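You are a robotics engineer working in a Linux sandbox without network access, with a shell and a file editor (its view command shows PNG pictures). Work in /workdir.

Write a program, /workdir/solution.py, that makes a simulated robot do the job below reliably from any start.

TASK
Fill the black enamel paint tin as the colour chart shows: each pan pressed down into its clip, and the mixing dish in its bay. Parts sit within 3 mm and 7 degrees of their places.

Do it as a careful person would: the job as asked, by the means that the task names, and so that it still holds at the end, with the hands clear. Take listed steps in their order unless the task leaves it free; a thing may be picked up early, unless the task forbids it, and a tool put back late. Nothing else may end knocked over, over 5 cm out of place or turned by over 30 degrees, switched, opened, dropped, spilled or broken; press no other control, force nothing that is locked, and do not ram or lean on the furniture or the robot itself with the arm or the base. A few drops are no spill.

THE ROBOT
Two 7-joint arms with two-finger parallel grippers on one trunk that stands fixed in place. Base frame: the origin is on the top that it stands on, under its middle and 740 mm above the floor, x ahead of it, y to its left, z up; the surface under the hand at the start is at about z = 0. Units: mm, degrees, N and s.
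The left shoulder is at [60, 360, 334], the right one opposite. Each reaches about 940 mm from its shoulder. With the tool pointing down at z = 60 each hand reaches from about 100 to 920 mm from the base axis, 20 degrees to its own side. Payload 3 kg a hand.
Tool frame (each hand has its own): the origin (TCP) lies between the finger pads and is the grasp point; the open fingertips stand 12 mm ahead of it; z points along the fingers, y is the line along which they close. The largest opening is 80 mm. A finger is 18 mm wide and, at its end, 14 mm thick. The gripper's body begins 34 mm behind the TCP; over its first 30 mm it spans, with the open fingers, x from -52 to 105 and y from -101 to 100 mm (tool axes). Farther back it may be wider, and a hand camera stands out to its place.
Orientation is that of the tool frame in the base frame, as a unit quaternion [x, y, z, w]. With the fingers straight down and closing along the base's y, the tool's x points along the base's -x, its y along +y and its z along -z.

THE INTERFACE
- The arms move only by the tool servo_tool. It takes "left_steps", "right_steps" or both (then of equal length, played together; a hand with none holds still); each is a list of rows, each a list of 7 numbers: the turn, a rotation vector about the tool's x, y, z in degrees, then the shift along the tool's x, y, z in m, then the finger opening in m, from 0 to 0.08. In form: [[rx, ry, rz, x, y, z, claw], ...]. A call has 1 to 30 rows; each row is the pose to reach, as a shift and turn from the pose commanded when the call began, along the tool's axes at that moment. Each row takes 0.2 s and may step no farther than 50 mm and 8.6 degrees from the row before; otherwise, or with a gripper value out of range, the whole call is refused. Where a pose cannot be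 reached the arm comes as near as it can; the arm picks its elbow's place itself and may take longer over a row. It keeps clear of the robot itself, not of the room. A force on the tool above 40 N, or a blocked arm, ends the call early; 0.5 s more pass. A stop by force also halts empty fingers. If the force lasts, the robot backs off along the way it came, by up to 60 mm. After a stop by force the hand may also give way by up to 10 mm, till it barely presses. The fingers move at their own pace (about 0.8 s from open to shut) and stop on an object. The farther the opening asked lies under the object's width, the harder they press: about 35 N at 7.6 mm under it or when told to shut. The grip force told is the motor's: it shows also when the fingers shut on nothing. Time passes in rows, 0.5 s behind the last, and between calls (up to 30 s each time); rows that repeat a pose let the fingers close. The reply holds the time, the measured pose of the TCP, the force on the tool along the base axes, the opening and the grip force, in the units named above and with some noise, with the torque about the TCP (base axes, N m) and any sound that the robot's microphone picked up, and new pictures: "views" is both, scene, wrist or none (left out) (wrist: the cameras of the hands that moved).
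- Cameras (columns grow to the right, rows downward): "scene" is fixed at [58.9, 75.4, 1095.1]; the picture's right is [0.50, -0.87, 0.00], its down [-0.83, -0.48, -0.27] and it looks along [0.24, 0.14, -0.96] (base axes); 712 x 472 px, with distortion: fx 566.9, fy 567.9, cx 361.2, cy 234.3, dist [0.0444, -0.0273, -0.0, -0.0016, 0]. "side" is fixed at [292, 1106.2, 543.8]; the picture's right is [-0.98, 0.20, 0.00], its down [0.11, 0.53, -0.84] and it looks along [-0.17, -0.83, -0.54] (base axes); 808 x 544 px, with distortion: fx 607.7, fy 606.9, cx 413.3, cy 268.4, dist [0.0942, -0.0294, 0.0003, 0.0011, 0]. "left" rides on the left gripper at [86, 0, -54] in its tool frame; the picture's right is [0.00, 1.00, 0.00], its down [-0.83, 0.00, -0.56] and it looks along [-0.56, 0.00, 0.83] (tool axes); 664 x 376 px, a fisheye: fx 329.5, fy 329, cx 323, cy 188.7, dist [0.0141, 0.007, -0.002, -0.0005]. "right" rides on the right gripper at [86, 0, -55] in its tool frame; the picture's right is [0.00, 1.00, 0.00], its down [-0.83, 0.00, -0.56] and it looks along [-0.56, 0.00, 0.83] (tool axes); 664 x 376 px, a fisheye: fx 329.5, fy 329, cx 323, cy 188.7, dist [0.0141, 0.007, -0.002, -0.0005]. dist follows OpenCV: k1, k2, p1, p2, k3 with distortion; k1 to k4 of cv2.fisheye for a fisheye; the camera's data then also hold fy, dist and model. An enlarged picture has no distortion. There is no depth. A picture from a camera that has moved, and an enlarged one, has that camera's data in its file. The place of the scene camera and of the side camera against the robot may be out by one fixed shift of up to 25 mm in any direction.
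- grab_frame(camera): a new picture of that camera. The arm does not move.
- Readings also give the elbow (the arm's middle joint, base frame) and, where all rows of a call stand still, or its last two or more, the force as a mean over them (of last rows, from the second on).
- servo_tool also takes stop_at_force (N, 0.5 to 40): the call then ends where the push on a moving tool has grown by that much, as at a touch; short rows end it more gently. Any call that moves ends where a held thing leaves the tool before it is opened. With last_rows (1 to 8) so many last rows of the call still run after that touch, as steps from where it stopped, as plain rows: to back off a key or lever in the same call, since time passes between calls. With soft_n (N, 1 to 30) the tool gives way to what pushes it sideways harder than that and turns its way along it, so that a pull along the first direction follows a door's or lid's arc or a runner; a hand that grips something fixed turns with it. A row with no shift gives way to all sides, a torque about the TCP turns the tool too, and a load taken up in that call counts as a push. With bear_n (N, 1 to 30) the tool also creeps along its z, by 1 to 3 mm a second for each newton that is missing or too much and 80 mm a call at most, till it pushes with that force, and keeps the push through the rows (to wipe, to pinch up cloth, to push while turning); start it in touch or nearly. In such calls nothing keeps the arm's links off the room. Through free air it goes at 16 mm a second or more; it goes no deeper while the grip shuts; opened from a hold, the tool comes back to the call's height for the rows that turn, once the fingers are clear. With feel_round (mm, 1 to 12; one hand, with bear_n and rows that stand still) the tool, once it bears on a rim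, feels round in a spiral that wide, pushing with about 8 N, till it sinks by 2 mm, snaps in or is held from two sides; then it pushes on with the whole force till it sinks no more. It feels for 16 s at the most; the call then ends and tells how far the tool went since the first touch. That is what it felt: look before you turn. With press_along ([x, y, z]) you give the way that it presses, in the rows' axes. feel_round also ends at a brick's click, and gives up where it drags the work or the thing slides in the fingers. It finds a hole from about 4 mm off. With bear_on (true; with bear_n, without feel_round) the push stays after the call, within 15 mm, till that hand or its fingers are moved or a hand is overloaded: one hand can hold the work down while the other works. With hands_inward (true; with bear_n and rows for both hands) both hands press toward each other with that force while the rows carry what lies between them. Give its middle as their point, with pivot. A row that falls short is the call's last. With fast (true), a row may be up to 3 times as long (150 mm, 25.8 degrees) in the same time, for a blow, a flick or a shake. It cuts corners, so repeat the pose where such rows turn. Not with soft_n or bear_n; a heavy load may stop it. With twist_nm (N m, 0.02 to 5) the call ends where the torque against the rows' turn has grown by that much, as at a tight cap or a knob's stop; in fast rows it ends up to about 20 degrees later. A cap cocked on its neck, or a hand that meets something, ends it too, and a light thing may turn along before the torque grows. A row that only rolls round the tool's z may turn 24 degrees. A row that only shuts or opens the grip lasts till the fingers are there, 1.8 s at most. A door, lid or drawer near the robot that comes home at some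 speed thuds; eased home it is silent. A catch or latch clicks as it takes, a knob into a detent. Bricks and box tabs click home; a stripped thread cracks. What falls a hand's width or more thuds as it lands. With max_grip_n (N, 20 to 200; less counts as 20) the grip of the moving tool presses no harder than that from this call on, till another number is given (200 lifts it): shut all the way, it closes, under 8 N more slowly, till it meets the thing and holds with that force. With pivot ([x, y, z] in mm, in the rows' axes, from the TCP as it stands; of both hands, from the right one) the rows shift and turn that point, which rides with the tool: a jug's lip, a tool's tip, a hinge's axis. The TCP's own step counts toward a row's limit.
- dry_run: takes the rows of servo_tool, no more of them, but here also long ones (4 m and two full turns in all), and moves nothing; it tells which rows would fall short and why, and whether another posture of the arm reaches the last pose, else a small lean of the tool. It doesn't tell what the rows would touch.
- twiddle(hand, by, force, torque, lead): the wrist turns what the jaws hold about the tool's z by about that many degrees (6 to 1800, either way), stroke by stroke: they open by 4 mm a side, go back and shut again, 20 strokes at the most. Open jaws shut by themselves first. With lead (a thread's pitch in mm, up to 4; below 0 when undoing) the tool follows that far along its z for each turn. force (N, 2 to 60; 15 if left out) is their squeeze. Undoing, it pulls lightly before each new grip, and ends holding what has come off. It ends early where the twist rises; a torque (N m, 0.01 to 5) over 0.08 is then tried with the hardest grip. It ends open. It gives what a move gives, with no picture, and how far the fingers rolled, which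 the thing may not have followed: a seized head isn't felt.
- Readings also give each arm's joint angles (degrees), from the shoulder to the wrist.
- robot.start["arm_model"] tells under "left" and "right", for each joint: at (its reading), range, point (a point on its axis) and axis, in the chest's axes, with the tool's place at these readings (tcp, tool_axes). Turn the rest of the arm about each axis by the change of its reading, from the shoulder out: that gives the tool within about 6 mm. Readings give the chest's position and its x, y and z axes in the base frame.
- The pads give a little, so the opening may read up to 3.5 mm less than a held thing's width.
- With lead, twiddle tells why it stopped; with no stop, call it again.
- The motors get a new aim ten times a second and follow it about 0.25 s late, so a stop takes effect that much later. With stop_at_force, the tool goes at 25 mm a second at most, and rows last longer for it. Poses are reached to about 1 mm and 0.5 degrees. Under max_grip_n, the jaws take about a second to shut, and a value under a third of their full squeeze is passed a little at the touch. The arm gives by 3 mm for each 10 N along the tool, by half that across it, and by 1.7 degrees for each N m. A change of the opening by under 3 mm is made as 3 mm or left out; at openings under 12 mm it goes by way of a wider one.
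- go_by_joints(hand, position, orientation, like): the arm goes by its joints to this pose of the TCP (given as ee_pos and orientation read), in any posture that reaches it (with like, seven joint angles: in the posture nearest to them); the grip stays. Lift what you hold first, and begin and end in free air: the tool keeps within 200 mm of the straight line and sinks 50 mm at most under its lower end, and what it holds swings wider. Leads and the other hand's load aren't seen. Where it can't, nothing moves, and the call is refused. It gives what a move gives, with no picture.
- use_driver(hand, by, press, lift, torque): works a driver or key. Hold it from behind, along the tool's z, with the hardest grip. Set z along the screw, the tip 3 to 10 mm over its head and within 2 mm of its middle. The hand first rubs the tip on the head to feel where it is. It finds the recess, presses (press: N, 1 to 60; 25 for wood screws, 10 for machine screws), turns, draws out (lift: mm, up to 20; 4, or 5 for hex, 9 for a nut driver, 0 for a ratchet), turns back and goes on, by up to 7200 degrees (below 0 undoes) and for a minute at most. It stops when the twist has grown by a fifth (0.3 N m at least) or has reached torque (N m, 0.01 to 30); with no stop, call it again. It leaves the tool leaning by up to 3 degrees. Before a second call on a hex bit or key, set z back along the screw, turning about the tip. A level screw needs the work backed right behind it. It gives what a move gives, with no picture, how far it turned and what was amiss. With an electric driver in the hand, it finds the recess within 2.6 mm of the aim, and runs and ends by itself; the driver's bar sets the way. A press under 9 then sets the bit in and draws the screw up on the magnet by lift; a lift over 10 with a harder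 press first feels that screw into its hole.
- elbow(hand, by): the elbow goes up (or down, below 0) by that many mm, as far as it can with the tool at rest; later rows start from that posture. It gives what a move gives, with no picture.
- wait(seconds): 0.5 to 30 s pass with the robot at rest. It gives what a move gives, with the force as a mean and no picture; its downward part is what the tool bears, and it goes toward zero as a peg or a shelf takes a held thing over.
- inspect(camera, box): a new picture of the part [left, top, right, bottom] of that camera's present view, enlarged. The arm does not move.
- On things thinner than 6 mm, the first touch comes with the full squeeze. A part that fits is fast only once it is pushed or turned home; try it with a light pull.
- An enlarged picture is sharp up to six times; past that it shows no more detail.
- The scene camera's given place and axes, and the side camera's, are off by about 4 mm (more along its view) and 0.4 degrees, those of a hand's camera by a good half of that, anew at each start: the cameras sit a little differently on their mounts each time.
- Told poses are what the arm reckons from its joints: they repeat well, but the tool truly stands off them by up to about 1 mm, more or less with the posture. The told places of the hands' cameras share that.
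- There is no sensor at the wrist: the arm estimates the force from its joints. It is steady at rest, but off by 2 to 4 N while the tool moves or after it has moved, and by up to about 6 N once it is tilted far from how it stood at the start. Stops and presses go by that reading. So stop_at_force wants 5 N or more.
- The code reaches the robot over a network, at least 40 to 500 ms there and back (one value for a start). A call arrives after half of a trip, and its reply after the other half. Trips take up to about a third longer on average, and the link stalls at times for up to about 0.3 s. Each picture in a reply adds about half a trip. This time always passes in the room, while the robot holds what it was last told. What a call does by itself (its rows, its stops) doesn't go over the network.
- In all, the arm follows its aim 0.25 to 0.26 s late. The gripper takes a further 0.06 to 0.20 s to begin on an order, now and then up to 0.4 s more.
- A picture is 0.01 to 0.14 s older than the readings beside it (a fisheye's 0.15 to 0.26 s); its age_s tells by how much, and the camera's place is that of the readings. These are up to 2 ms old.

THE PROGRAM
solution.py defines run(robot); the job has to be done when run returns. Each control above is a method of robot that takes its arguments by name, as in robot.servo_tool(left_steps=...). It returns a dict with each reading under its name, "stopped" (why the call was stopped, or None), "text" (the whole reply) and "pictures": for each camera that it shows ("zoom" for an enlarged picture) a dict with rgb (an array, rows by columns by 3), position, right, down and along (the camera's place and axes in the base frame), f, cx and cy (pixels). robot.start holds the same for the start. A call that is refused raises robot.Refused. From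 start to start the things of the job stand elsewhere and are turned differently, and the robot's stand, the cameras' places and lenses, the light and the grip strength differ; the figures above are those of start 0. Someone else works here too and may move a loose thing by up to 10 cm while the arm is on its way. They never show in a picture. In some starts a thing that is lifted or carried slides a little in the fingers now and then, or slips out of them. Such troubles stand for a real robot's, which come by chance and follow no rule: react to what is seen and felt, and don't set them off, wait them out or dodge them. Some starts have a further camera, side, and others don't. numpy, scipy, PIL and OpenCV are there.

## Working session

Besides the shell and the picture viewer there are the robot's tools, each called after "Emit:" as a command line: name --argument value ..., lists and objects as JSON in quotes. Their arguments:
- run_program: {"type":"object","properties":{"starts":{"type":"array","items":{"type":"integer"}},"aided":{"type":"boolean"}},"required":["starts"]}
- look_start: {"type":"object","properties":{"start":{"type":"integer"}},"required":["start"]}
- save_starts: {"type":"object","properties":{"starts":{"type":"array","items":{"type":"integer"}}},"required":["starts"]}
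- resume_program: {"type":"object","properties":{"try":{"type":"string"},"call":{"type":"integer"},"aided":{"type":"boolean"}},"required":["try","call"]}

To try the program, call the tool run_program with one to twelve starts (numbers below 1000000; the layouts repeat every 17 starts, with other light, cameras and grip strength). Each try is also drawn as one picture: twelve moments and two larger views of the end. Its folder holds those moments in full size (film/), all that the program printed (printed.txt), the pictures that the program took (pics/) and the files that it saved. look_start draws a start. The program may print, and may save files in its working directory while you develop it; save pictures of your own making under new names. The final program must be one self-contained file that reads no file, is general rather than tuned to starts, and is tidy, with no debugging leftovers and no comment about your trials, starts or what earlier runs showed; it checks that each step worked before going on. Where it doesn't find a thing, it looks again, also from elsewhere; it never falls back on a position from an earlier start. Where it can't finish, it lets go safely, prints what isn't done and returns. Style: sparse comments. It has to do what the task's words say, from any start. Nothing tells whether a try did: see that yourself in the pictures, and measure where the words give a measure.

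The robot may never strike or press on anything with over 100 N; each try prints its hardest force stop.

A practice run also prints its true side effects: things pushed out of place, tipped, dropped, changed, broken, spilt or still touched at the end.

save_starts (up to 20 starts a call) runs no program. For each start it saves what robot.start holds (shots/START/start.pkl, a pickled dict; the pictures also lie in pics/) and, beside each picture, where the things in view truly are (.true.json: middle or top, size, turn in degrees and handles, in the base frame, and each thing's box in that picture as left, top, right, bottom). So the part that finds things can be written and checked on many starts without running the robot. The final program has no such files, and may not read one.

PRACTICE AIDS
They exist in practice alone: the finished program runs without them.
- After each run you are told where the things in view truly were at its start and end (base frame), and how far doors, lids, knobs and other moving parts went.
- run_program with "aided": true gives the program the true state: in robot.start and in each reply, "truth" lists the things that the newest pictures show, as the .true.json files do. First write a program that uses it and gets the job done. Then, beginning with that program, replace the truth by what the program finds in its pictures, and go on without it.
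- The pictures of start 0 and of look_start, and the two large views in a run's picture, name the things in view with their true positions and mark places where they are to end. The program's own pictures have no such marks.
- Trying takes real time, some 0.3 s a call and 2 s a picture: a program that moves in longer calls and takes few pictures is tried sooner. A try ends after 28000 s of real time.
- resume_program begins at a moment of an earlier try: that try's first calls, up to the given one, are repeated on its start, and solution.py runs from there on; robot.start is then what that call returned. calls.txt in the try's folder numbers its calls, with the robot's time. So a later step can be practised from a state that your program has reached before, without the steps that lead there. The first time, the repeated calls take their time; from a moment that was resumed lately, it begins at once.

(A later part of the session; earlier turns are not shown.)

```bash
cd /workdir; cat src/45_clutter.py src/60_hand.py src/70_bench.py
```

```text
def disc(radius):
    return cv2.getStructuringElement(cv2.MORPH_ELLIPSE, (2 * radius + 1,) * 2)


class Clutter:
    """A height map of all else on the bench: the trays' rims, and what the pictures have not shown to be free."""
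    CELL, RIM = 2.0, 10.5
    HEIGHTS = np.array([RIM, 44, 56, 68, 80, 92, 104, 128, 164, 200, 248, 296])

    def __init__(self):
        self.ground = sheet(np.array([300, 200, self.RIM - 1]), (1000, 1800), self.CELL)
        self.rims, self.known = np.zeros(self.ground.shape[:2], bool), np.zeros(self.ground.shape[:2], np.uint8)
        self.rim_view, self.tops = np.zeros((2, *self.rims.shape))

    def cells(self, points):
        at = np.round((points[..., :2] - self.ground[0, 0, :2]) / self.CELL).astype(int)
        return at[..., 1].clip(0, self.rims.shape[0] - 1), at[..., 0].clip(0, self.rims.shape[1] - 1)

    def add_rims(self, view):
        """Rims are narrow strips of wood colour."""
        sight = view.origin - self.ground
        quality = view.sees(self.ground) * (sight[..., 2] / norm(sight)) ** 2 / norm(sight)
        colour = view.sample(self.ground, cv2.GaussianBlur(view.rgb, (0, 0), 1)).astype(np.float32) + 12
        warmth = np.log(colour[..., 0] / colour[..., 2])
        strip = (cv2.morphologyEx(warmth, cv2.MORPH_TOPHAT, disc(3)) > 0.2) & (quality > 0)
        strip &= warmth > np.log(np.median((view.rgb[..., 0] + 12.0) / (view.rgb[..., 2] + 12.0))) + 0.2
        pieces, _ = ndimage.label(strip, np.ones((3, 3)))
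        better = quality > 0.9 * self.rim_view
        self.rims[better] = ((np.bincount(pieces.ravel()) > 22)[pieces] & strip)[better]
        self.rim_view = np.maximum(self.rim_view, quality)

    def carve(self, views, flat, tall):
        """Keeps the space that is unseen, or is seen mostly against edges other than known things' and wood's own."""
        for solid in flat + tall:
            corners = solid.centre + np.array(list(product((-1, 1), repeat=3))) * solid.half @ solid.R.T
            cv2.fillConvexPoly(self.known, cv2.convexHull(np.int32(self.cells(corners)[::-1]).T.copy()), 1)
        known = cv2.dilate(self.known | self.rims, disc(8)) > 0
        voxels = (self.ground[::3, ::3][~known[::3, ::3]] + np.arange(26, 290, 12)[:, None, None] * UP).reshape(-1, 3)
        on_stand = (voxels[:, 0] < 25) & (np.abs(voxels[:, 1]) < 470)
        voxels = voxels[(voxels[:, 2] < np.where(voxels[:, 0] > 500, 290, 130)) & ~on_stand]
        plain, edged, explained, unseen = votes = np.zeros((4, len(voxels)), int)
        for view in views:
            image = cv2.GaussianBlur(view.rgb.astype(np.float32), (0, 0), 1.3)
            slope = np.sqrt((cv2.Scharr(image, -1, 1, 0) ** 2 + cv2.Scharr(image, -1, 0, 1) ** 2).mean(2)) / 32
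            slope *= ndimage.minimum_filter(np.log((image[..., 0] + 12) / (image[..., 2] + 12)), 5) < 0.25
            behind = known | ndimage.binary_dilation(
                np.any([solid.blocks(view.origin, self.ground) for solid in tall], 0), iterations=8)
            edge = (view.sample(self.ground, slope) > 0.016 * view.level) & ~behind
            edge = cv2.morphologyEx(cv2.dilate(np.uint8(edge), disc(2)), cv2.MORPH_CLOSE, disc(5))
            fields, _ = ndimage.label(1 - edge)
            kind = np.where(behind, 2, edge | (np.bincount(fields.ravel()) < 5000)[fields])
            kind[~view.sees(self.ground) | (norm(self.ground - view.origin) > 2 * view.origin[2])] = 3
            kind[[0, -1]] = kind[:, [0, -1]] = 3
            index = np.flatnonzero(voxels[:, 2] < view.origin[2] - 20)
            votes[kind[self.cells(view.slide(voxels[index], self.RIM))], index] += 1
        taken = voxels[(edged > 3 * plain) & (edged >= explained) | (plain + explained == 0)]
        tops, feet = np.zeros((2, *known.shape))
        np.maximum.at(tops, self.cells(taken), taken[:, 2] + 6)
        feet[self.cells(taken[taken[:, 2] < 55])] = 1
        feet = cv2.morphologyEx(cv2.dilate(feet, np.ones((3, 3))), cv2.MORPH_OPEN, disc(3))
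        self.tops = cv2.dilate(tops, np.ones((3, 3))) * cv2.dilate(feet, disc(15))

    def update(self):
        layers = [self.rims] + [self.tops > below for below in self.HEIGHTS[:-1]]
        self.gaps = np.stack([cv2.distanceTransform(1 - np.uint8(layer), cv2.DIST_L2, 5) for layer in layers], -1)
        self.gaps = np.minimum(self.gaps, 500) * self.CELL - self.CELL / 2

    def distance(self, points):
        flat, above = self.gaps[self.cells(points)], points[..., 2:] - self.HEIGHTS
        return (np.hypot(flat.clip(0), above.clip(0)) + np.maximum(flat, above).clip(max=0)).min(-1)


# ---------------------------------------------------------------- driving a hand

LENS = np.array([86.0, 0.0, -54.0])
PARK = np.array([0, -35, 0, 105, 0, 110, -45.0])


class Trouble(Exception):
    """A step did not work; the job looks again and goes on."""


class Hand:
    def __init__(self, robot, room, name):
        self.robot, self.room, self.name, self.arm = robot, room, name, room.arms[name]
        self.note(robot.start)
        self.aim, self.asked = self.tool, 80.0
        self.part = self.held = self.span = self.skin = None
        self.camera = robot.start['pictures'].get(name) or robot.grab_frame(camera=name)['pictures'][name]
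        view = View(self.camera)
        self.mount = self.tool.inverse() @ Pose(view.origin, view.axes)
        self.lens_shift = np.zeros(3)

    def note(self, reply):
        self.tool = Pose(np.array(reply[self.name + '_ee_pos'], float),
                         Rotation.from_quat(reply[self.name + '_orientation']).as_matrix())
        self.width = reply[self.name + '_gripper_width']
        self.joints = self.room.joints[self.name] = np.array(reply[self.name + '_joint angles'], float)
        log('   ', round(reply['time'], 1), self.name[0], self.tool.centre.round(2), 'w', self.width, 'q', *np.int32(self.joints), 'F', reply[self.name + '_ft_force'], reply['stopped'] or '', reply.get('sound') or '')
        return reply['stopped']

    def rows(self, goal, step):
        change = self.aim.inverse() @ goal
        twist = Rotation.from_matrix(change.R).as_rotvec(degrees=True)
        count = int(np.clip(np.ceil(max(norm(change.centre) / step, norm(twist) / 5)), 1, 27))
        return [np.r_[twist * k / count, change.centre * k / count / 1000, self.asked / 1000].tolist()
                for k in range(1, count + 1)]

    def reaches(self, goal):
        text = self.robot.dry_run(**{self.name + '_steps': self.rows(goal, 15)})['text']
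        if 'fall short' in text: log('dry', text[-200:])
        return 'fall short' not in text

    def glide(self, goal, step=10.0, hold=0, **options):
        """A straight move; gives the reason where it was stopped."""
        rows = self.rows(goal, step)
        stopped = self.note(self.robot.servo_tool(**{self.name + '_steps': rows + rows[-1:] * hold}, **options))
        if stopped:
            way = goal.centre - self.aim.centre
            goal = goal.moved(way * ((self.tool.centre - goal.centre) @ way) / max(way @ way, 1e-6))
        self.aim = self.tool if stopped and 'now the measured' in stopped else goal
        return stopped

    def move(self, goal, step=10.0, **options):
        if stopped := self.glide(goal, step, **options):
            raise Trouble(f'the {self.name} hand was stopped: {stopped}')

    def back_off(self, goal, step=10.0):
        if self.glide(goal, step):
            self.move(goal, step / 2)

    def grip(self, opening):
        if abs(opening - self.asked) > 0.1 or abs(opening - self.width) > 1.5:
            self.asked = opening
            self.glide(self.aim)

    def holds(self):
        return self.width > self.asked + 3

    def load(self):
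        """Points on the underside of the held part."""
        if self.part is not None:
            points = self.held(sheet(np.zeros(3), self.part.size[:2], self.part.size[0] / 2).reshape(-1, 3))
            return np.c_[points, np.full(len(points), 2.0)]

    def travel(self, goal):
        """Goes to a posture by a clear way; tells whether it got there."""
        path = self.room.route(self.arm, self.joints, np.array(goal, float), self.width, self.load())
        if path is None: log('no route', self.name, self.joints.round(), np.round(goal))
        for stop in path or ():
            hops = int(np.abs((stop - self.joints) * [1, 1, 1, 1, 0.7, 0.7, 0.3]).max() / 55) + 1
            if not all(self.hop(q) for q in np.linspace(self.joints, stop, hops + 1)[1:]):
                self.room.refused.append((self.name, goal))
                return False
        return path is not None

    def hop(self, q, splits=2):
        goal = Pose(*(values[0] for values in self.arm.tool(q)))
        try:
            reply = self.robot.go_by_joints(hand=self.name, position=goal.centre.tolist(), like=q.tolist(),
                                            orientation=Rotation.from_matrix(goal.R).as_quat().tolist())
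        except self.robot.Refused as refusal:
            log('refused', self.name, q.round(), 'from', self.joints.round(), splits)
            return splits > 0 and self.hop((self.joints + q) / 2, splits - 1) and self.hop(q, splits - 1)
        stopped = self.note(reply)
        self.aim = self.tool if stopped else goal
        if stopped:
            raise Trouble(f'the {self.name} arm was stopped: {stopped}')
        return True

    def park(self):
        return np.abs(self.joints - PARK).max() < 8 or self.travel(PARK)

    def picture(self, points=None):
        """A picture of the hand's camera, enlarged to the given points if there are any."""
        if points is None:
            picture = self.robot.grab_frame(camera=self.name)['pictures'][self.name]
        else:
            whole, lens = View(self.camera), self.tool @ self.mount
            whole.origin, whole.axes = lens(lens.R.T @ self.tool.R @ self.lens_shift), lens.R
            at = whole.pixels(points).reshape(-1, 2)
            low = np.clip(at.min(0), 0, whole.size - 40)
            box = np.r_[low, np.clip(at.max(0), low + 40, whole.size)]
            picture = self.robot.inspect(camera=self.name, box=[int(side) for side in box])['pictures']['zoom']
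        view = View(picture, self.tool.R @ self.lens_shift)
        view.tool = self.tool
        finger = np.array([[x, y + self.width / 2, z] for x in (-5, 0, 5) for z in range(8, -36, -4)
                           for y in np.array([5, 8, 12]) + np.clip(-0.7 * (z + 5), 0, 12)], float)
        finger = self.tool(np.concatenate([finger, finger * [1, -1, 1]]))
        view.hide(np.concatenate([np.c_[finger, np.full(len(finger), 6)], self.room.robot_balls()]))
        keep(self, view, picture)
        return view

    def calibrate(self, views):
        """Finds where the camera truly sits from the finger pads in its pictures, and corrects them."""
        own = []
        for view in views:
            if view.fisheye is not None:
                own.append(copy(view))
                own[-1].origin, own[-1].axes = view.tool.local(view.origin), view.tool.R.T @ view.axes
                own[-1].hidden = 0 * view.hidden
        pose = Pose(np.zeros(3), np.eye(3))
        for spread, finest in ((6, 1), (2, 0.1)):
            pose, _ = pads(self.width).fit(own, pose, spread * np.eye(3), [], finest=finest)
        self.lens_shift -= pose.centre
        log('lens', self.name, self.lens_shift.round(2))
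        for view in views:
            view.origin = view.origin - view.tool.R @ pose.centre

    def face(self, spot, distances=(380, 440, 500), slants=(0, 12, 24, 36), yaws=range(0, 360, 30)):
        """Brings the camera to where it shows a spot; tells whether it got there."""
        options = list(product(distances, slants, yaws))
        distance, slant, _ = np.array(options, float).T
        axes = np.array([pointing_down(yaw, 24 - tilt) for _, tilt, yaw in options])
        sight = np.array([turn('z', yaw) @ turn('y', -tilt) @ -UP for _, tilt, yaw in options]) * distance[:, None]
        q, index = self.arm.postures(spot - sight - axes @ LENS, axes)
        cost = self.arm.strain(q) + (slant / 3 + distance / 30)[index] + np.abs(q - self.joints).max(1) / 30
        tries = 0
        for k in np.argsort(cost):
            line = spot - sight[index[k]] * np.linspace(0.07, 0.92, 20)[None, :, None]
            if (not self.room.was_refused(self.arm, q[k]) and not self.room.shadowed(self.arm, q[[k]], line)[0]
                    and (np.ravel(self.room.clearance(self.arm, q[[k]], self.width, self.load())) > [10, -15]).all()):
                if self.travel(q[k]):
                    return True
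                if (tries := tries + 1) == 4:
                    break
        return False


# ---------------------------------------------------------------- what lies where

SPOTS = {'right': [(490, 60), (490, -170), (400, -400), (230, -400), (290, -170), (90, -170), (100, 40), (80, 190),
                   (290, 60)],
         'left': [(80, 530), (80, 740), (290, 740), (490, 740), (490, 520), (290, 520), (290, 290), (490, 290)]}


class Bench:
    """Keeps track of the tin, the chart and the loose parts."""

    def __init__(self, robot):
        chest = np.array(robot.start['chest position'])
        self.room = Room({name: Arm(name, robot.start['arm_model'][name], chest) for name in SPOTS})
        self.hands = {name: Hand(robot, self.room, name) for name in SPOTS}
        self.hand = self.hands['right']
        self.clutter = Clutter()
        self.tin = self.chart = None
        self.looks = 0
        self.loose, self.filled, self.wholes, self.area = [], set(), [], []

    def use(self, hand):
        self.hand = hand
        if not self.hands[self.room.mate(hand.arm).name].park():
            raise Trouble('the idle arm could not make way')
        return hand

    def place(self, index):
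        return Pose(self.tin(PLACES[index]), self.tin.R)

    def fill(self, index, part):
        self.filled.add(index)
        self.loose.remove(part)
        self.refresh()

    def refresh(self):
        """Tells the planner where the things are now."""
        solids = self.room.solids
        for key in [key for key in solids if isinstance(key, Part)]:
            del solids[key]
        solids.update({part: [part.pose.solid(part.size, margin=0.5)] for part in self.loose})
        if self.tin:
            for key, v, floor in (('tin', 0, 14.2), ('lid', 125, 3)):
                solids[key] = [self.tin.solid((263, 124, floor), (0, v, 0), rounding=8)]
                for side in (-1, 1):
                    solids[key] += [self.tin.solid((260, 3.5, 21.5), (0, v + 60.5 * side, 0)),
                                    self.tin.solid((3.5, 121, 21.5), (130 * side, v, 0))]
            solids['tin'] += self.seated()
        if self.chart:
            ridge = self.chart[0]([0, 297, 0])
            back = Pose(ridge, turn('z', yaw_of(self.chart[0].R)) @ turn('x', -59.5))
            solids['chart'] = [Solid(self.chart[0]([0, 146, 0]), (420, 302, 3), self.chart[0].R, margin=3),
                               Solid(back([0, 148.5, 0]), (420, 297, 3), back.R, margin=8)]

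    def view_spot(self, hand, spot, size=320, **options):
        """A whole and an enlarged picture from above a spot."""
        spot = np.array([*spot[:2], 10.0])
        if not hand.face(spot, **options):
            log('no view', spot)
            return []
        return [hand.picture(), hand.picture(sheet(spot, (size, size), size / 2, turn('z', yaw_of(hand.tool.R))))]

    def read_chart(self, hand, y):
        if hand.face(np.array([560, y, 120.0]), (430,), (40, 50), (-15, 0, 15)):
            found = find_chart(hand.picture())
            log('chart', found and (found[0].centre.round(), round(found[2], 2)))
            if found and (not self.chart or found[2] > self.chart[2]):
                self.chart = found

    def aside(self, spot, distance):
        """A place near a spot, in another direction each time."""
        self.looks += 1
        return np.r_[spot[:2], 0] + turn('z', 137 * self.looks)[:, 0] * distance

    def survey(self, scatter):
        """Looks over the whole bench with both hands, staying high above what is not yet known."""
        self.room.solids['unseen'] = [Solid((500, 0, 80), (1200, 3000, 160)), Solid((750, 0, 145), (500, 3000, 290))]
        for hand in self.hands.values():
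            if hand.aim.centre[2] < 365:
                hand.glide(Pose(np.array([min(hand.aim.centre[0], 440), hand.aim.centre[1], 370]), hand.aim.R), 40)
        views = []
        for name, y in (('right', 30), ('left', 330)):
            hand = self.use(self.hands[name])
            own = [view for spot in SPOTS[name] for view in self.view_spot(hand, self.aside(spot, scatter))]
            hand.calibrate(own)
            views += own
            self.read_chart(hand, y + scatter)
        for y in (180, 480, -120, 260, 100):
            if not self.chart or self.chart[2] < 0.6:
                self.read_chart(self.use(self.hands['left' if y > 100 else 'right']), y + scatter)
        self.study(views)

    def study(self, views):
        wholes, zooms = views[::2], views[1::2]
        self.wholes += wholes
        self.track_tin(views)
        self.loose = []
        for view in zooms:
            self.clutter.add_rims(view)
            self.take_in(view, view.slide(view.origin + view.axes[:, 2], 10), 420)
        self.area += [part.pose.centre for part in self.loose]
        self.area += list(self.tin(PLACES)) if self.tin else []
        self.map_clutter()

    def track_tin(self, views):
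        """Takes the tin's pose from pairs of pictures, if they clearly show it elsewhere than known."""
        score, tin = find_tin(views[::2])
        log('find tin', round(score, 2), tin and tin.centre.round(1))
        if score < 0.35:
            return
        tin, met = TIN.settle(views, Pose(tin.centre * [1, 1, 0], tin.R), 3, 1.5)
        if self.tin:
            old = TIN.settle(views, self.tin, 3, 1.5)[1]
            log('   old', len(old), old.mean().round(2), 'new', len(met), met.mean().round(2))
            if len(old) < 40 or met.mean() < old.mean() + 0.12:
                return
        log('TIN', tin.centre.round(1), round(yaw_of(tin.R), 1))
        self.tin = tin

    def is_inside(self, spots, margin=0.0):
        """Whether places lie amid the things seen, and so on the bench."""
        sides = ConvexHull(np.array(self.area)[:, :2], qhull_options='QJ').equations
        return (spots[..., :2] @ sides[:, :2].T + sides[:, 2]).max(-1) < margin

    def map_clutter(self):
        self.refresh()
        if self.chart and self.tin:
            solids = self.room.solids
            solids.pop('unseen', None)
            flat = [solid for key in solids.keys() - {'chart'} for solid in solids[key] if max(solid.half) < 200]
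            self.clutter.carve(self.wholes, flat, solids['chart'])
            self.clutter.update()
            self.room.clutter = self.clutter

    def take_in(self, view, spot, size, afresh=False):
        """Adds the parts that a picture shows; afresh, it also drops those that it should show and doesn't."""
        found = find_pans(view, spot, size)
        score, dish = find_dish(view, spot, size)
        if score > 0.62:
            found.append(Part(dish, blur=blur_at(view, dish)))
        for part in filter(self.in_tin, found):
            top = part.size[2] * UP
            part.pose = Pose(view.slide(part.pose(top), 22) - top, part.pose.R)
        found = [part for part in found if not any(self.is_at(part, index, 7) for index in self.filled)]
        for old in self.loose[:]:
            same = [new for new in found if new.size is old.size and norm(new.pose.centre - old.pose.centre) < 14]
            if same and not afresh and old.blur < same[0].blur:
                found.remove(same[0])
            elif same or (afresh and np.abs(old.pose.centre - spot)[:2].max() < size / 2 - 20
                          and view.sees(sheet(old.pose(12 * UP), old.size[:2] + 12, 4, old.pose.R)).all()
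                          and not self.measure(view, old, 3)):
                self.loose.remove(old)
        self.loose += found
        self.refresh()

    def seated(self):
        return [self.place(index).solid(DISH_SIZE if index == BAY else PAN_SIZE + [1, 1, 0]) for index in self.filled]

    def measure(self, view, part, shift):
        """Fits a part anew near where it is known to lie; tells whether it is there."""
        others = [other.pose.solid(other.size) for other in self.loose if other is not part]
        pose, _ = part.shape.settle([view], part.pose, shift, 8, 0, others, 0.8)
        pose, met = part.shape.settle([view], pose, 1.5, 2, 7, others, 0.1)
        levels = (PLATE + 0.5, 10.5, 12.5, 20) if self.in_tin(part) else (0, TRAY)
        level = min(levels, key=lambda level: abs(level - pose.centre[2] - 0.5))
        log('sight', part.pose.centre.round(1), pose.centre.round(2), round(yaw_of(pose.R), 1), len(met), met.mean().round(2))
        if len(met) < 0.55 * len(part.shape.sign) or met.mean() < 0.55:
            return False
        if abs(level - pose.centre[2]) < 2.5 or self.in_tin(part):
            pose = Pose(view.slide(pose(12 * UP), level + 12) - 12 * UP, pose.R)
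            pose, _ = part.shape.settle([view], pose, 1, 1, 0, others, 0.1)
        part.pose, part.blur = pose, blur_at(view, pose)
        return True

    def sight(self, hand, part):
        """Measures a part from close by, and its neighbours with it."""
        view = hand.picture(sheet(part.pose(12 * UP), part.size[:2] + 50, 10, part.pose.R))
        if not self.measure(view, part, 7):
            raise Trouble('the part is not where it was')
        for other in self.loose:
            if other is not part and norm(other.pose.centre - part.pose.centre) < 60:
                self.measure(view, other, 4)
        self.refresh()

    def sight_tin(self, hand, index):
        view = hand.picture(sheet(self.place(index).centre, (100, 130), 10, self.tin.R))
        covers = self.seated() + [(hand.tool @ hand.held).solid(hand.part.size + 2)]
        tin, met = TIN.settle([view], self.tin, 4, 1.5, 0, covers, 0.1)
        log('tin', tin.centre.round(2), round(yaw_of(tin.R), 2), len(met), met.mean().round(2))
        moved = norm(tin(PLACES[index]) - self.tin(PLACES[index])) > 4.8 or norm(tin.R[:, 0] - self.tin.R[:, 0]) > 0.03
        if fits := len(met) > 5 and met.mean() > 0.36:
            self.tin = tin
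            self.refresh()
        if moved or not fits:
            raise Trouble('the tin is not where it was')

    def held_skins(self, hand, sags):
        """How the held part looks now, taking it to hang lower by each of the amounts."""
        pose, size = hand.tool @ hand.held, hand.part.size
        view = hand.picture(sheet(pose(6 * UP), size[:2] + 25, 5, pose.R))
        quarter = max(range(4), key=lambda k: pose.moved(spin=90 * k).R[:, 0] @ hand.tool.R[:, 0])
        between = (size[quarter % 2], hand.span - 1.5, size[2])
        return np.array([skin(view, pose.moved(-sag * UP, 90 * quarter), between) for sag in sags])

    def sight_held(self, hand):
        """Finds how far the part has slid down in the fingers; gives that and how like its old self it looks."""
        sags = np.r_[0, np.arange(-3, 6, 0.25)]
        likeness = self.held_skins(hand, sags) @ hand.skin
        best = likeness.argmax() if likeness.max() > likeness[0] + 0.08 else 0
        log('held', sags[likeness.argmax()], likeness.max().round(2), likeness[0].round(2), 'SLID' * int(abs(sags[best]) > 0.6))
        hand.held = hand.tool.inverse() @ (hand.tool @ hand.held).moved(-sags[best] * UP)
        return sags[best], likeness[best]

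    def look_about(self, spot, hand=None):
        """Looks anew at the things round a spot; gives the enlarged picture."""
        first = hand or self.hand
        for hand in sorted(self.hands.values(), key=lambda hand: hand is not first):
            if views := self.view_spot(self.use(hand), self.aside(spot, 20), 300, distances=(300, 360, 420)):
                self.track_tin(views)
                self.take_in(views[1], spot, 300, afresh=True)
                return views[1]
            if hand.part:
                break
        return None

    def lacking(self):
        return len(self.wanted()) + len(self.filled) < len(PLACES)

    def search(self, near):
        """Looks over the bench, from a place outward, till no part is lacking."""
        spots = [(norm(near[:2] - spot), spot, name) for name in SPOTS for spot in SPOTS[name]]
        for _, spot, name in sorted(spots):
            if self.lacking():
                self.look_about(self.aside(spot, 50), self.hands[name])
        self.map_clutter()

    def check(self):
        """Looks at the filled tin and gives the places where the right part is not seen."""
        faults = set(self.filled)
        for _ in range(3):
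            view = faults and self.look_about(self.tin.centre)
            if view:
                faults &= self.faults(view)
        return faults

    def faults(self, view):
        tin = TIN.settle([view], self.tin, 4, 1.5, 0, self.seated())[0]
        seats = {index: Pose(tin(PLACES[index]), tin.R) for index in sorted(self.filled)}
        pans = [index for index in seats if index != BAY and view.sees(seats[index](PAN.middle)).all()]
        faults = set(seats)
        if pans:
            paints = [paint_of(view, PAN.settle([view], seats[index], 1.5, 2)[0]) for index in pans]
            gaps = colour_gaps(paints, self.chart[1][pans])
            log('check', gaps.diagonal().round(2), (gaps.argmin(1) == np.arange(len(pans))).all())
            faults -= {pans[i] for i, j in zip(*linear_sum_assignment(gaps ** 2)) if i == j and gaps[i, j] < 0.25}
        if BAY in seats:
            dish, met = DISH.settle([view], seats[BAY], 3, 3)
            log('check dish', seats[BAY].local(dish.centre).round(1), len(met), met.mean().round(2))
            if len(met) > 20 and met.mean() > 0.45 and norm(dish.centre - seats[BAY].centre) < 3:
                faults.remove(BAY)
        return faults

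    def in_tin(self, part):
        return bool(self.tin) and (np.abs(self.tin.local(part.pose.centre)[:2]) < (131, 62)).all()

    def is_at(self, part, index, slack):
        """Whether this is the part for a place and lies there."""
        place = self.place(index)
        if (part.colour is None) != (index == BAY) or norm(place.local(part.pose.centre)[:2]) > slack:
            return False
        straight = abs(wrap(yaw_of(part.pose.R) - yaw_of(place.R), 180)) < 3 * slack
        return straight and (index == BAY or colour_gaps([part.colour], self.chart[1][[index]])[0, 0] < 0.27)

    def wanted(self):
        """The loose parts by their places in the tin."""
        pans = [part for part in self.loose if part.colour is not None]
        empty = [index for index in range(BAY) if index not in self.filled]
        parts = {BAY: part for part in self.loose if part.colour is None and BAY not in self.filled}
        if pans and empty:
            gaps = colour_gaps([pan.colour for pan in pans], self.chart[1][empty]).clip(max=0.3) ** 2
            pairs = linear_sum_assignment(gaps + [[0.01 * self.in_tin(pan)] for pan in pans])
            parts.update({empty[j]: pans[i] for i, j in zip(*pairs) if gaps[i, j] < 0.2 ** 2})
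        return dict(sorted(parts.items()))
```

```bash
cd /workdir; cat src/80_plan.py
```

```text
# ---------------------------------------------------------------- choosing grasps

DEPTH, SHALLOW = 5.2, 3.0
# A part held by its sides has to be let go this far above its place, as the fingers then meet the tin's rim.
DROP = 4.5
PAD = sheet(np.array([0, 0, 2.7]), (18, 19), 0.5, turn('x', 90)).reshape(-1, 3)
LENGTHWISE, ACROSS, ANY_WAY = (0, 180), (90, 270), (0, 90, 180, 270)
ASKEW = tuple(spin + skew for spin in LENGTHWISE for skew in (-15, 15, 45, 60, 75, 105, 120, 135))
EASY, LEANING = (0, 10), (0, 10, -10, 20, -20, 30, 40, 50)


@dataclass(frozen=True)
class Grasp:
    """Spin 0 and 180 close along the part's length; the shift is toward the hand's back."""
    spin: float
    lean: float
    shift: float = 0.0
    depth: float = DEPTH

    def tool(self, part, pose):
        yaw = yaw_of(pose.R) + self.spin
        R = pointing_down(yaw, self.lean)
        top = pose.centre + part.size[2] * UP + turn('z', yaw)[:, 0] * self.shift
        return Pose(top - self.depth * UP - tip(PAD @ R.T, self.depth), R)

    def opening(self, part):
        return part.span(self.spin) + 4

    def cost(self):
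        skew = wrap(self.spin, 90)
        return (self.lean / 12) ** 2 + np.sqrt(3 * abs(self.shift)) + (6 + (skew / 15) ** 2 if skew else 0)


@dataclass(frozen=True)
class Touch:
    """The shut fingertips on a part's top, or the lower finger alone of the rolled and wide open hand."""
    spin: float
    lean: float
    roll: float = 0.0
    shift: float = 0.0

    def tool(self, part, pose):
        yaw = yaw_of(pose.R) + self.spin
        R = pointing_down(yaw, self.lean, self.roll)
        top = pose.centre + part.size[2] * UP + turn('z', yaw)[:, 0] * self.shift
        return Pose(top - tip((PAD + [0, 55 * np.sign(self.roll), 0]) @ R.T, 0.3), R)

    def opening(self, part):
        return 80 if self.roll else 0

    def cost(self):
        return (self.lean / 12) ** 2 + 6 * bool(self.roll)


def tip(points, depth):
    """The middle of the lowest points, at the height of the very lowest."""
    low = points[:, 2].min()
    return np.r_[points[points[:, 2] <= low + depth, :2].mean(0), low]


def grasps(spins, leans, shifts=(0,), depth=DEPTH):
    return [Grasp(*option, depth) for option in product(spins, leans, shifts)]


def touches(spins, leans, rolls=(0,)):
    return [Touch(*option) for option in product(spins, leans, rolls)]


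def arc(pose, heading, bend, count):
    """Poses 15 mm apart, from a pose on along a heading in its own frame."""
    poses = [pose]
    for _ in range(count):
        poses.append(poses[-1].moved(poses[-1].R @ turn('z', heading + bend / 2)[:, 0] * 15, bend))
    return poses


def hover(tool):
    return tool.moved(12 * UP - 30 * tool.R[:, 2])


@dataclass
class Reach:
    cost: float
    choice: object
    posture: np.ndarray


def by_cost(reaches):
    return sorted(reaches, key=lambda reach: reach.cost)


class Planner:
    def __init__(self, bench):
        self.bench, self.room = bench, bench.room
        self.failures = []

    def follow(self, hand, tools, q, opening, ignore):
        """Follows the poses from the given postures; gives the new ones and their two clearances."""
        near, ok = hand.arm.solve(np.array([t.centre for t in tools]), np.array([t.R for t in tools]), q, 25, 0.3)
        gap, spare = self.room.clearance(hand.arm, near, opening, ignore=ignore, other=PARK)
        return near, np.where(ok & (np.abs(near - q).max(1) < 35), gap, -1), spare

    def reaches(self, hand, tools, opening, ignore):
        """The postures from which the hand can come down to each pose, best first."""
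        room, hovers = self.room, [hover(tool) for tool in tools]
        fit = np.flatnonzero((room.hand_gaps(tools, opening, ignore) > 0) & (room.hand_gaps(hovers, opening, ignore) > 0))
        if not len(fit):
            return []
        q, index = hand.arm.postures([tools[k].centre for k in fit], [tools[k].R for k in fit])
        index, gap, strain = fit[index], np.full(len(q), 30.0), hand.arm.strain(q)
        for poses in (tools, [tool.moved(12 * UP) for tool in tools], hovers):
            q, index, gap, strain = (values[gap > 0] for values in (q, index, gap, strain))
            if not len(q):
                return []
            q, here, spare = self.follow(hand, [poses[k] for k in index], q, opening, ignore)
            gap = np.minimum(gap, here)
        failed = [sum(name == hand.name and norm(tools[k].centre - old.centre) < 10
                      and norm((tools[k].R - old.R).ravel()) < 0.4 for name, old in self.failures) for k in index]
        cost = (np.maximum(strain, hand.arm.strain(q)) + 14 * np.exp(-gap / 2) + np.abs(q - hand.joints).max(1) / 60
                - spare.clip(max=0) / 2 + 15 * np.array(failed) ** 2)
        return by_cost(Reach(cost[k], index[k], q[k]) for k in np.flatnonzero(gap > 0)
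                       if not room.was_refused(hand.arm, q[k]))

    def picks(self, hand, part, options, pose=None):
        """The same for grasps of a part, where it lies or in another pose."""
        found = []
        for opening in {grasp.opening(part) for grasp in options}:
            alike = [grasp for grasp in options if grasp.opening(part) == opening]
            tools = [grasp.tool(part, pose or part.pose) for grasp in alike]
            found += [Reach(reach.cost + alike[reach.choice].cost(), alike[reach.choice], reach.posture)
                      for reach in self.reaches(hand, tools, opening, (part,))]
        return by_cost(found)

    def direct(self, hand, part, index, leans, shifts=(0,), pose=None):
        """Picks after which the same grasp can put the part in its place: by its ends, if there is room for that."""
        place, options = self.bench.place(index), grasps(LENGTHWISE, leans, shifts)
        tools = [grasp.tool(part, place) for grasp in grasps(LENGTHWISE, LEANING)]
        if self.room.hand_gaps(tools, part.span(0) + 5, ('tin',)).max() < 1.5:
            place, options = place.moved(DROP * UP), grasps(ACROSS, leans, shifts, SHALLOW)
        picks = self.picks(hand, part, options, pose)
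        if not picks:
            return []
        ends = self.reaches(hand, [grasp.tool(part, place) for grasp in options], options[0].opening(part) + 1, ('tin',))
        costs = {(options[end.choice].lean, options[end.choice].shift): end.cost for end in ends[::-1]}
        return by_cost(Reach(pick.cost + costs[key], pick.choice, pick.posture) for pick in picks
                       if (key := (pick.choice.lean, pick.choice.shift)) in costs)

    def free(self, part, centres):
        """How far each place on the bench is from everything but the part itself."""
        points = centres * [1, 1, 0] + 6 * UP
        gaps = [solid.distance(points) for key, solids in self.room.solids.items() if key is not part for solid in solids]
        return np.min(gaps + [self.bench.clutter.distance(points)], 0)

    def landings(self, part, near):
        """Open places amid the work to put a part down, the nearest first."""
        spots = sheet(np.array([300, 150, 0.0]), (360, 800), 20).reshape(-1, 3)
        spots = spots[self.bench.is_inside(spots) & (self.free(part, spots) > part.size[1] / 2 + 22)]
        while len(spots):
            spot = spots[np.argmin(norm(spots - near) - 2 * self.free(part, spots).clip(max=70))]
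            spots = spots[norm(spots - spot) > 70]
            yield spot

    def staged(self, hand, part, index, grasp, limit):
        """A pose to put the part down in with this grasp, from which it can go straight to its place."""
        for spot in islice(self.landings(part, (part.pose.centre + self.bench.place(index).centre) / 2), 12):
            poses = [Pose(spot, turn('z', yaw)) for yaw in range(0, 360, 45)]
            reaches = self.reaches(hand, [grasp.tool(part, pose) for pose in poses], grasp.opening(part) + 1, (part,))
            good = list(dict.fromkeys(reach.choice for reach in reaches if reach.cost < limit))
            for choice, taker in product(good[:3], self.bench.hands.values()):
                picks = self.direct(taker, part, index, LEANING, pose=poses[choice])
                if picks and picks[0].cost < limit + 5:
                    return poses[choice]
        return None

    def pulls(self, part):
        """Ways over the bench to where the part can be grasped, the shortest first."""
        edge = sheet(np.zeros(3), part.size[:2], part.size[0] / 4).reshape(-1, 3)
        least = min(self.free(part, part.pose(edge)).min() - 0.5, 3)
        for count in (1, 2, 3, 5, 7, 9):
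            found = []
            for heading, bend in product(range(0, 360, 30), (0, -4, 4) if count > 3 else (0,)):
                way = arc(part.pose, heading, bend, count)
                swept = np.array([pose(edge) for pose in way])
                if self.free(part, swept).min() > least and self.bench.is_inside(way[-1].centre, 25):
                    costs = [picks[0].cost for hand in self.bench.hands.values()
                             if (picks := self.picks(hand, part, grasps(ANY_WAY, LEANING), way[-1]))]
                    found.append(Reach(min(costs, default=np.inf), way, None))
            yield from (pull.choice for pull in by_cost(found)[:4] if pull.cost < 20)

    def any_picks(self, hand, part):
        """Every way to take a part up, also askew or off its middle."""
        leans = (*LEANING, 55)
        if part.colour is None:
            return self.picks(hand, part, grasps(LENGTHWISE, leans) + grasps(ACROSS, leans, range(-36, 37, 12)))
        return self.picks(hand, part, grasps(ANY_WAY, leans, (0, -4, 4)) + grasps(ASKEW, (0, 20, 40, 50, 55), (0, 4)))

    def slide(self, hands, part, limit):
        """A hand, its ways to press on a pan's top, and the poses to draw the pan through."""
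        options = touches(range(0, 360, 15), (0, 20, -20, 40)) + touches(range(0, 360, 10), (30, 40), (-12, 12))
        presses = {hand: [pick for pick in self.picks(hand, part, options) if pick.cost < limit][:30] for hand in hands}
        for way, hand in ((way, hand) for way in self.pulls(part) for hand in hands) if any(presses.values()) else ():
            if found := [pick for pick in presses[hand] if self.can_draw(hand, part, pick, way)]:
                return hand, found, way
        return None

    def can_draw(self, hand, part, pick, way):
        stops, q = [pick.choice.tool(part, pose) for pose in way], pick.posture[None]
        for stop in stops + [hover(stops[-1])]:
            q, gap, _ = self.follow(hand, [stop], q, pick.choice.opening(part), (part,))
            if gap[0] <= 0:
                return False
        return True
```

```bash
cd /workdir; cat src/90_job.py; cat dev/hooks.py dev/ed.py dev/build.sh
```

```text
# ---------------------------------------------------------------- the job

NAMES = 'lemon orange scarlet rose violet cobalt sky teal lime forest ochre sienna maroon grey black white dish'.split()
NUDGES = [(0, 0), (0, 0), (0.9, 0), (-0.9, 0), (0, 1.2), (0, -1.2), (1.8, 0), (-1.8, 0)]


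class Job:
    def __init__(self, robot):
        self.bench = Bench(robot)
        self.planner = Planner(self.bench)
        self.attempt = None
        self.tries, self.jammed = Counter(), set()

    def approach(self, hand, reaches):
        self.bench.use(hand)
        for reach in reaches[:6]:
            if not self.bench.room.was_refused(hand.arm, reach.posture) and hand.travel(reach.posture):
                return reach.choice
        raise Trouble('there is no way to get there')

    def has_room(self, hand, tool, opening, ignore):
        gaps = self.bench.room.hand_gaps([tool, tool.moved(12 * UP)], opening, (ignore,))
        return gaps.min() > -0.3 and hand.reaches(tool)

    def come_down(self, hand, part, picks):
        """Goes over a part, measures it and gives the tool's pose for the grasp."""
        opening = picks[0].choice.opening(part)
        hand.grip(opening)
        self.attempt = (hand.name, picks[0].choice.tool(part, part.pose))
        grasp = self.approach(hand, [pick for pick in picks if pick.choice.opening(part) == opening])
        self.attempt = (hand.name, grasp.tool(part, part.pose))
        self.bench.sight(hand, part)
        for shift in (0, 1.5, -1.5):
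            tool = replace(grasp, shift=grasp.shift + shift).tool(part, part.pose)
            if self.has_room(hand, tool, opening, part):
                hand.move(tool.moved(12 * UP), hold=1)
                return tool
        raise Trouble('there is no room for the fingers')

    def pick(self, hand, part, picks):
        tool, span = self.come_down(hand, part, picks), part.span(picks[0].choice.spin)
        hand.move(tool, 2, hold=1, stop_at_force=7)
        log('there', (hand.tool.centre - tool.centre).round(2))
        if norm(hand.tool.centre - tool.centre) > 1.5:
            raise Trouble('the hand did not get to the part')
        hand.grip(max(span - 8, 0) if span < norm(part.size[:2]) else 10)
        if not hand.holds() or hand.width > span + 1.5:
            hand.grip(span + 4)
            raise Trouble('the fingers did not close on the part')
        hand.part, hand.held, hand.span = part, tool.inverse() @ part.pose, span
        hand.skin = self.bench.held_skins(hand, [0])[0]
        self.bench.loose.remove(part)
        self.bench.refresh()
        self.lift(hand, tool)

    def lift(self, hand, tool):
        hand.back_off(tool.moved(14 * UP), 4)
        hand.move(hover(tool))
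        if hand.part and not hand.holds():
            raise Trouble('the part was lost')

    def carry(self, hand, poses, ignore=()):
        """Takes the held part over one of the poses and tells which."""
        tools = [pose @ hand.held.inverse() for pose in poses]
        choice = self.approach(hand, self.planner.reaches(hand, tools, hand.span + 5, ignore))
        self.attempt = (hand.name, tools[choice])
        if not hand.holds():
            raise Trouble('the part was lost')
        return choice

    def release(self, hand):
        """Eases off any push, lets go and lifts the fingers clear."""
        rest = Pose(hand.aim.centre * [1, 1, 0] + hand.tool.centre[2] * UP, hand.aim.R)
        if rest.centre[2] > hand.aim.centre[2] + 1:
            hand.back_off(rest, 3)
        hand.grip(hand.span + 5)
        part, hand.part, pose = hand.part, None, hand.tool @ hand.held
        part.pose = Pose(pose.centre, turn('z', yaw_of(pose.R)))
        self.bench.loose.append(part)
        self.bench.refresh()
        hand.back_off(rest.moved(12 * UP), 4)
        return rest

    def insert(self, hand, index):
        bench, part = self.bench, hand.part
        across, slid = hand.span == part.size[0], False
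        poses = [bench.place(index).moved(DROP * across * UP, spin) for spin in LENGTHWISE]
        spin = LENGTHWISE[self.carry(hand, poses, ('tin',))]
        for count, nudge in enumerate(NUDGES):
            sag, likeness = bench.sight_held(hand)
            slid |= abs(sag) > 0.6
            if count and likeness < 0.6:
                break
            bench.sight_tin(hand, index)
            seat = bench.place(index)
            tool = seat.moved(seat.R[:, :2] @ nudge, spin) @ hand.held.inverse()
            if not self.has_room(hand, tool.moved(DROP * across * UP), hand.span, 'tin'):
                raise Trouble('the place is out of reach')
            height = self.lower(hand, tool, (8,) if across or index == BAY else (8, 26))
            if height < (DROP + 0.7 if across else 2 if index == BAY else 3.3):
                rest = self.release(hand)
                if slid or across or not -1.2 < height < 0.6:
                    self.press(hand, part, index, 0 if across else 16)
                bench.fill(index, part)
                return self.lift(hand, tool.moved((rest.centre[2] - tool.centre[2]) * UP))
            self.lift(hand, tool.moved(3 * UP))
        raise Trouble('the part does not go in')

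    def lower(self, hand, tool, forces):
        """Takes the held part down into its place, pushes it home and tells how far above it stays."""
        hand.move(tool.moved(17 * UP), hold=2)
        for force in forces:
            hand.glide(tool.moved(-0.45 * force * UP), 1.2 if force < 10 else 0.8, stop_at_force=force)
            height = hand.tool.centre[2] - tool.centre[2]
            log('seat', force, (hand.tool.centre - tool.centre).round(2))
            if not hand.holds():
                raise Trouble('the part was lost')
            if height > 8.5:
                raise Trouble('something lies in the place')
            if height > 4.6:
                break
        return height

    def press(self, hand, part, index, opening):
        """Presses a part home with the fingertips, and feels whether it is down."""
        self.jammed.add(index)
        hand.grip(opening)
        if hand.holds():
            hand.grip(45)
            raise Trouble('the part stands up between the fingers')
        touch = Pose(self.bench.place(index)(part.size[2] * UP) - tip(PAD @ hand.aim.R.T, 0.6), hand.aim.R)
        hand.move(touch.moved(7 * UP), 4)
        for force in (12,) if index == BAY else (24, 33):
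            hand.glide(touch.moved(-0.5 * force * UP), 0.8, stop_at_force=force)
            height = hand.tool.centre[2] - touch.centre[2]
            log('press', force, (hand.tool.centre - touch.centre).round(2))
            if height < 0.75:
                break
        hand.back_off(touch.moved(7 * UP), 4)
        if not -2.5 < height < 0.75:
            raise Trouble('the part is not down in its place')

    def set_down(self, hand, poses):
        part, askew = hand.part, hand.span == norm(hand.part.size[:2])
        tool = poses[self.carry(hand, poses)] @ hand.held.inverse()
        if not hand.reaches(tool):
            raise Trouble('the spot is out of reach')
        hand.move(tool.moved(26 * UP))
        hand.glide(tool.moved(-5 * UP), 1.5, stop_at_force=6)
        if hand.tool.centre[2] - tool.centre[2] > TRAY + 4.5:
            raise Trouble('something is in the way')
        rest = self.release(hand)
        part.pose.centre[2] = TRAY * (part.pose.centre[2] > TRAY - 1.5)
        self.lift(hand, rest)
        if askew:
            self.bench.look_about(part.pose.centre)

    def slide(self, hand, part, picks, way):
        """Draws a pan out of a tight spot under a fingertip."""
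        tool = self.come_down(hand, part, picks)
        if not hand.glide(tool.moved(-4 * UP), 1, stop_at_force=5):
            raise Trouble('the pan was not under the fingers')
        hand.move(Pose(tool.centre * [1, 1, 0] + (hand.tool.centre[2] - 2) * UP, tool.R), 1)
        pressing = way[0].inverse() @ hand.aim
        for pose in way[1:]:
            hand.move(pose @ pressing, 2)
        part.pose = way[-1] @ way[0].inverse() @ part.pose
        self.bench.refresh()
        self.lift(hand, hand.aim)
        self.bench.look_about((way[0].centre + way[-1].centre) / 2)
        if any(norm(other.pose.centre - way[0].centre) < 6 for other in self.bench.loose):
            raise Trouble('the pan did not follow')

    def press_home(self, hands, index, part):
        """Finishes a part that already lies in its place."""
        if index in self.jammed or not self.bench.is_at(part, index, 3):
            return False
        options = touches(LENGTHWISE if index == BAY else ANY_WAY, LEANING)
        opening, place = 16 * (index == BAY), self.bench.place(index)
        for hand in hands:
            if reaches := self.planner.reaches(hand, [touch.tool(part, place) for touch in options], opening, ('tin', part)):
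                log('== press', index, hand.name)
                self.tries[index] += 1
                hand.grip(opening)
                tool = options[self.approach(hand, reaches)].tool(part, place)
                hand.move(tool.moved(14 * UP))
                self.press(hand, part, index, opening)
                self.bench.fill(index, part)
                self.lift(hand, tool)
                return True
        return False

    def fit_directly(self, hands, parts, limit, leans, shifts=(0,)):
        for hand, (index, part) in product(hands, parts.items()):
            picks = [] if self.bench.in_tin(part) else self.planner.direct(hand, part, index, leans, shifts)
            if picks and picks[0].cost < limit:
                log('== direct', index, hand.name, picks[0].choice, round(picks[0].cost), part.pose.centre.round(1))
                self.tries[index] += 1
                self.jammed.discard(index)
                self.pick(hand, part, picks)
                self.insert(hand, index)
                return True
        return False

    def bring_out(self, hands, index, part, limit):
        """Moves a part to where it is easier to take."""
        found = [(picks, hand) for hand in hands if (picks := self.planner.any_picks(hand, part))]
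        for picks, hand in sorted(found, key=lambda pair: pair[0][0].cost):
            grasp = picks[0].choice
            if picks[0].cost < limit and (pose := self.planner.staged(hand, part, index, grasp, min(limit, 60))):
                log('== stage', index, hand.name, grasp, round(picks[0].cost), part.pose.centre.round(1), pose.centre)
                self.tries[index] += 1
                self.pick(hand, part, [pick for pick in picks if pick.choice.lean == grasp.lean])
                self.set_down(hand, [pose, pose.moved(spin=180)])
                return True
        easiest = min((picks[0].cost for picks, _ in found), default=np.inf)
        if index == BAY or self.bench.in_tin(part) or easiest < (20 if self.tries[index] < 2 else 70):
            return False
        if plan := self.planner.slide(hands, part, limit + 5):
            hand, picks, way = plan
            log('== slide', index, hand.name, picks[0].choice, round(picks[0].cost), part.pose.centre.round(1), way[-1].centre.round())
            self.tries[index] += 1
            self.slide(hand, part, picks, way)
        return bool(plan)

    def advance(self, parts):
        """Does the easiest thing that brings one of the parts on; tells whether there was any."""
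        hands = sorted(self.bench.hands.values(), key=lambda hand: hand is not self.bench.hand)
        return (any(self.press_home(hands, *item) for item in parts.items())
                or self.fit_directly(hands, parts, 20, EASY) or self.fit_directly(hands, parts, 26, LEANING)
                or any(self.fit_directly(hands, parts, limit + 12, LEANING, (0, -3, 3))
                       or any(self.bring_out(hands, *item, limit) for item in parts.items())
                       for limit in (25, 45, 80, 130)))

    def recover(self):
        """Lifts the hand, looks at where it was and puts down what it still holds."""
        bench, hand = self.bench, self.bench.hand
        spot, lost = hand.tool.centre, hand.part and not hand.holds()
        if lost:
            hand.part = None
        if spot[2] < 48:
            hand.back_off(hand.tool.moved(14 * UP), 4)
            hand.glide(hover(hand.aim.moved(-6 * UP)))
        if bench.room.clutter:
            bench.look_about(spot)
        if lost:
            bench.search(spot)
        elif hand.part:
            landings = list(islice(self.planner.landings(hand.part, bench.aside(spot, 100)), 5))
            self.set_down(hand, [Pose(landing, turn('z', yaw)) for landing in landings for yaw in range(0, 360, 45)])

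    def step(self):
        """Does the next thing: strays in the tin first, the dish last. Tells whether there was any."""
        bench, groups = self.bench, [{}, {}, {}]
        for index, part in bench.wanted().items() if bench.room.clutter else ():
            if self.tries[index] < 10:
                groups[0 if bench.in_tin(part) else 2 if index == BAY else 1][index] = part
        return any(self.advance(group) for group in groups if group)

    def rethink(self, attempt):
        """Looks again for whatever is missing or could not be reached."""
        bench = self.bench
        if not bench.room.clutter:
            return bench.survey(40 * attempt)
        for part in bench.wanted().values():
            bench.look_about(part.pose.centre)
        bench.search(bench.tin.centre)
        bench.room.refused.clear()

    def work(self):
        """Goes on till the tin is seen to be right or nothing more helps; gives the places still in doubt."""
        bench, idle, checks, troubles, troubled = self.bench, 0, 0, 0, False
        while troubles < 25:
            try:
                if troubled:
                    self.recover()
                    troubled = False
                if self.step():
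                    continue
                if len(bench.filled) < len(PLACES) and idle < 4:
                    idle += 1
                    self.rethink(idle - 1)
                    continue
                faults, checks = bench.check(), checks + 1
                if not faults or checks > 2:
                    return faults
                bench.filled -= faults
                self.jammed -= faults
                bench.look_about(bench.tin.centre)
            except Trouble as trouble:
                log('TROUBLE', trouble)
                self.planner.failures += [self.attempt] * bool(self.attempt)
                self.attempt, troubled, troubles = None, True, troubles + 1
        return set()

    def let_go(self):
        """Lowers whatever a hand still holds till it touches, and takes both hands away."""
        for hand in self.bench.hands.values():
            with suppress(Trouble):
                if hand.part and hand.holds():
                    for _ in range(12):
                        if hand.glide(hand.aim.moved(-50 * UP), 2, stop_at_force=6):
                            break
                    self.lift(hand, self.release(hand))
        for hand in self.bench.hands.values():
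            with suppress(Trouble):
                hand.park()


def run(robot):
    job = Job(robot)
    try:
        doubtful = job.work()
    finally:
        job.let_go()
    missing = [name for index, name in enumerate(NAMES) if index not in job.bench.filled]
    if missing:
        print('Not in the tin:', ', '.join(missing))
    if doubtful:
        print('Put in, but not seen as the chart shows:', ', '.join(NAMES[index] for index in sorted(doubtful)))
    if not missing and not doubtful:
        print('The tin is filled as the chart shows.')
import pickle, time
np.set_printoptions(suppress=True, linewidth=200)
_count = [0]
def log(*a):
    with open('log.txt', 'a') as f: print(*a, file=f)
def keep(hand, view, picture):
    _count[0] += 1
    pic = dict(picture); ok, pic['rgb'] = cv2.imencode('.png', np.ascontiguousarray(pic['rgb'][..., ::-1]))
    held = hand.held and (hand.held.centre, hand.held.R)
    pickle.dump(dict(pic=pic, hand=hand.name, place=hand.tool.centre, axes=hand.tool.R, width=hand.width, joints=dict(hand.room.joints),
                     origin=view.origin, vaxes=view.axes, hidden=np.packbits(view.hidden), held=held), open(f'k{_count[0]:03d}.pkl', 'wb'))
    log('picture', _count[0], hand.name, 'zoom' if view.fisheye is None else 'whole')
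import re
def sub(f,a,b):
    p='/workdir/src/'+f; s=open(p).read(); assert s.count(a)>=1,(f,a[:60]); open(p,'w').write(s.replace(a,b))
def fn(f,name,new):
    """replace a method/function (by name) with new text"""
    p='/workdir/src/'+f; s=open(p).read(); m=re.search(r'^( *)def '+name+r'\(',s,re.M); assert m,(f,name)
    e=re.search(r'\n\n+(?= {0,%d}\S)|\n*\Z'%len(m[1]),s[m.start():]); end=m.start()+e.start()
    open(p,'w').write(s[:m.start()]+new.strip('\n')+s[end:] if new.strip() else s[:m.start()].rstrip('\n')+s[end:])
#!/bin/bash
# dev build: build.sh [extra main file]
cd /workdir; cat src/*.py dev/hooks.py "$@" > solution.py; python3 -m py_compile solution.py && echo built
```

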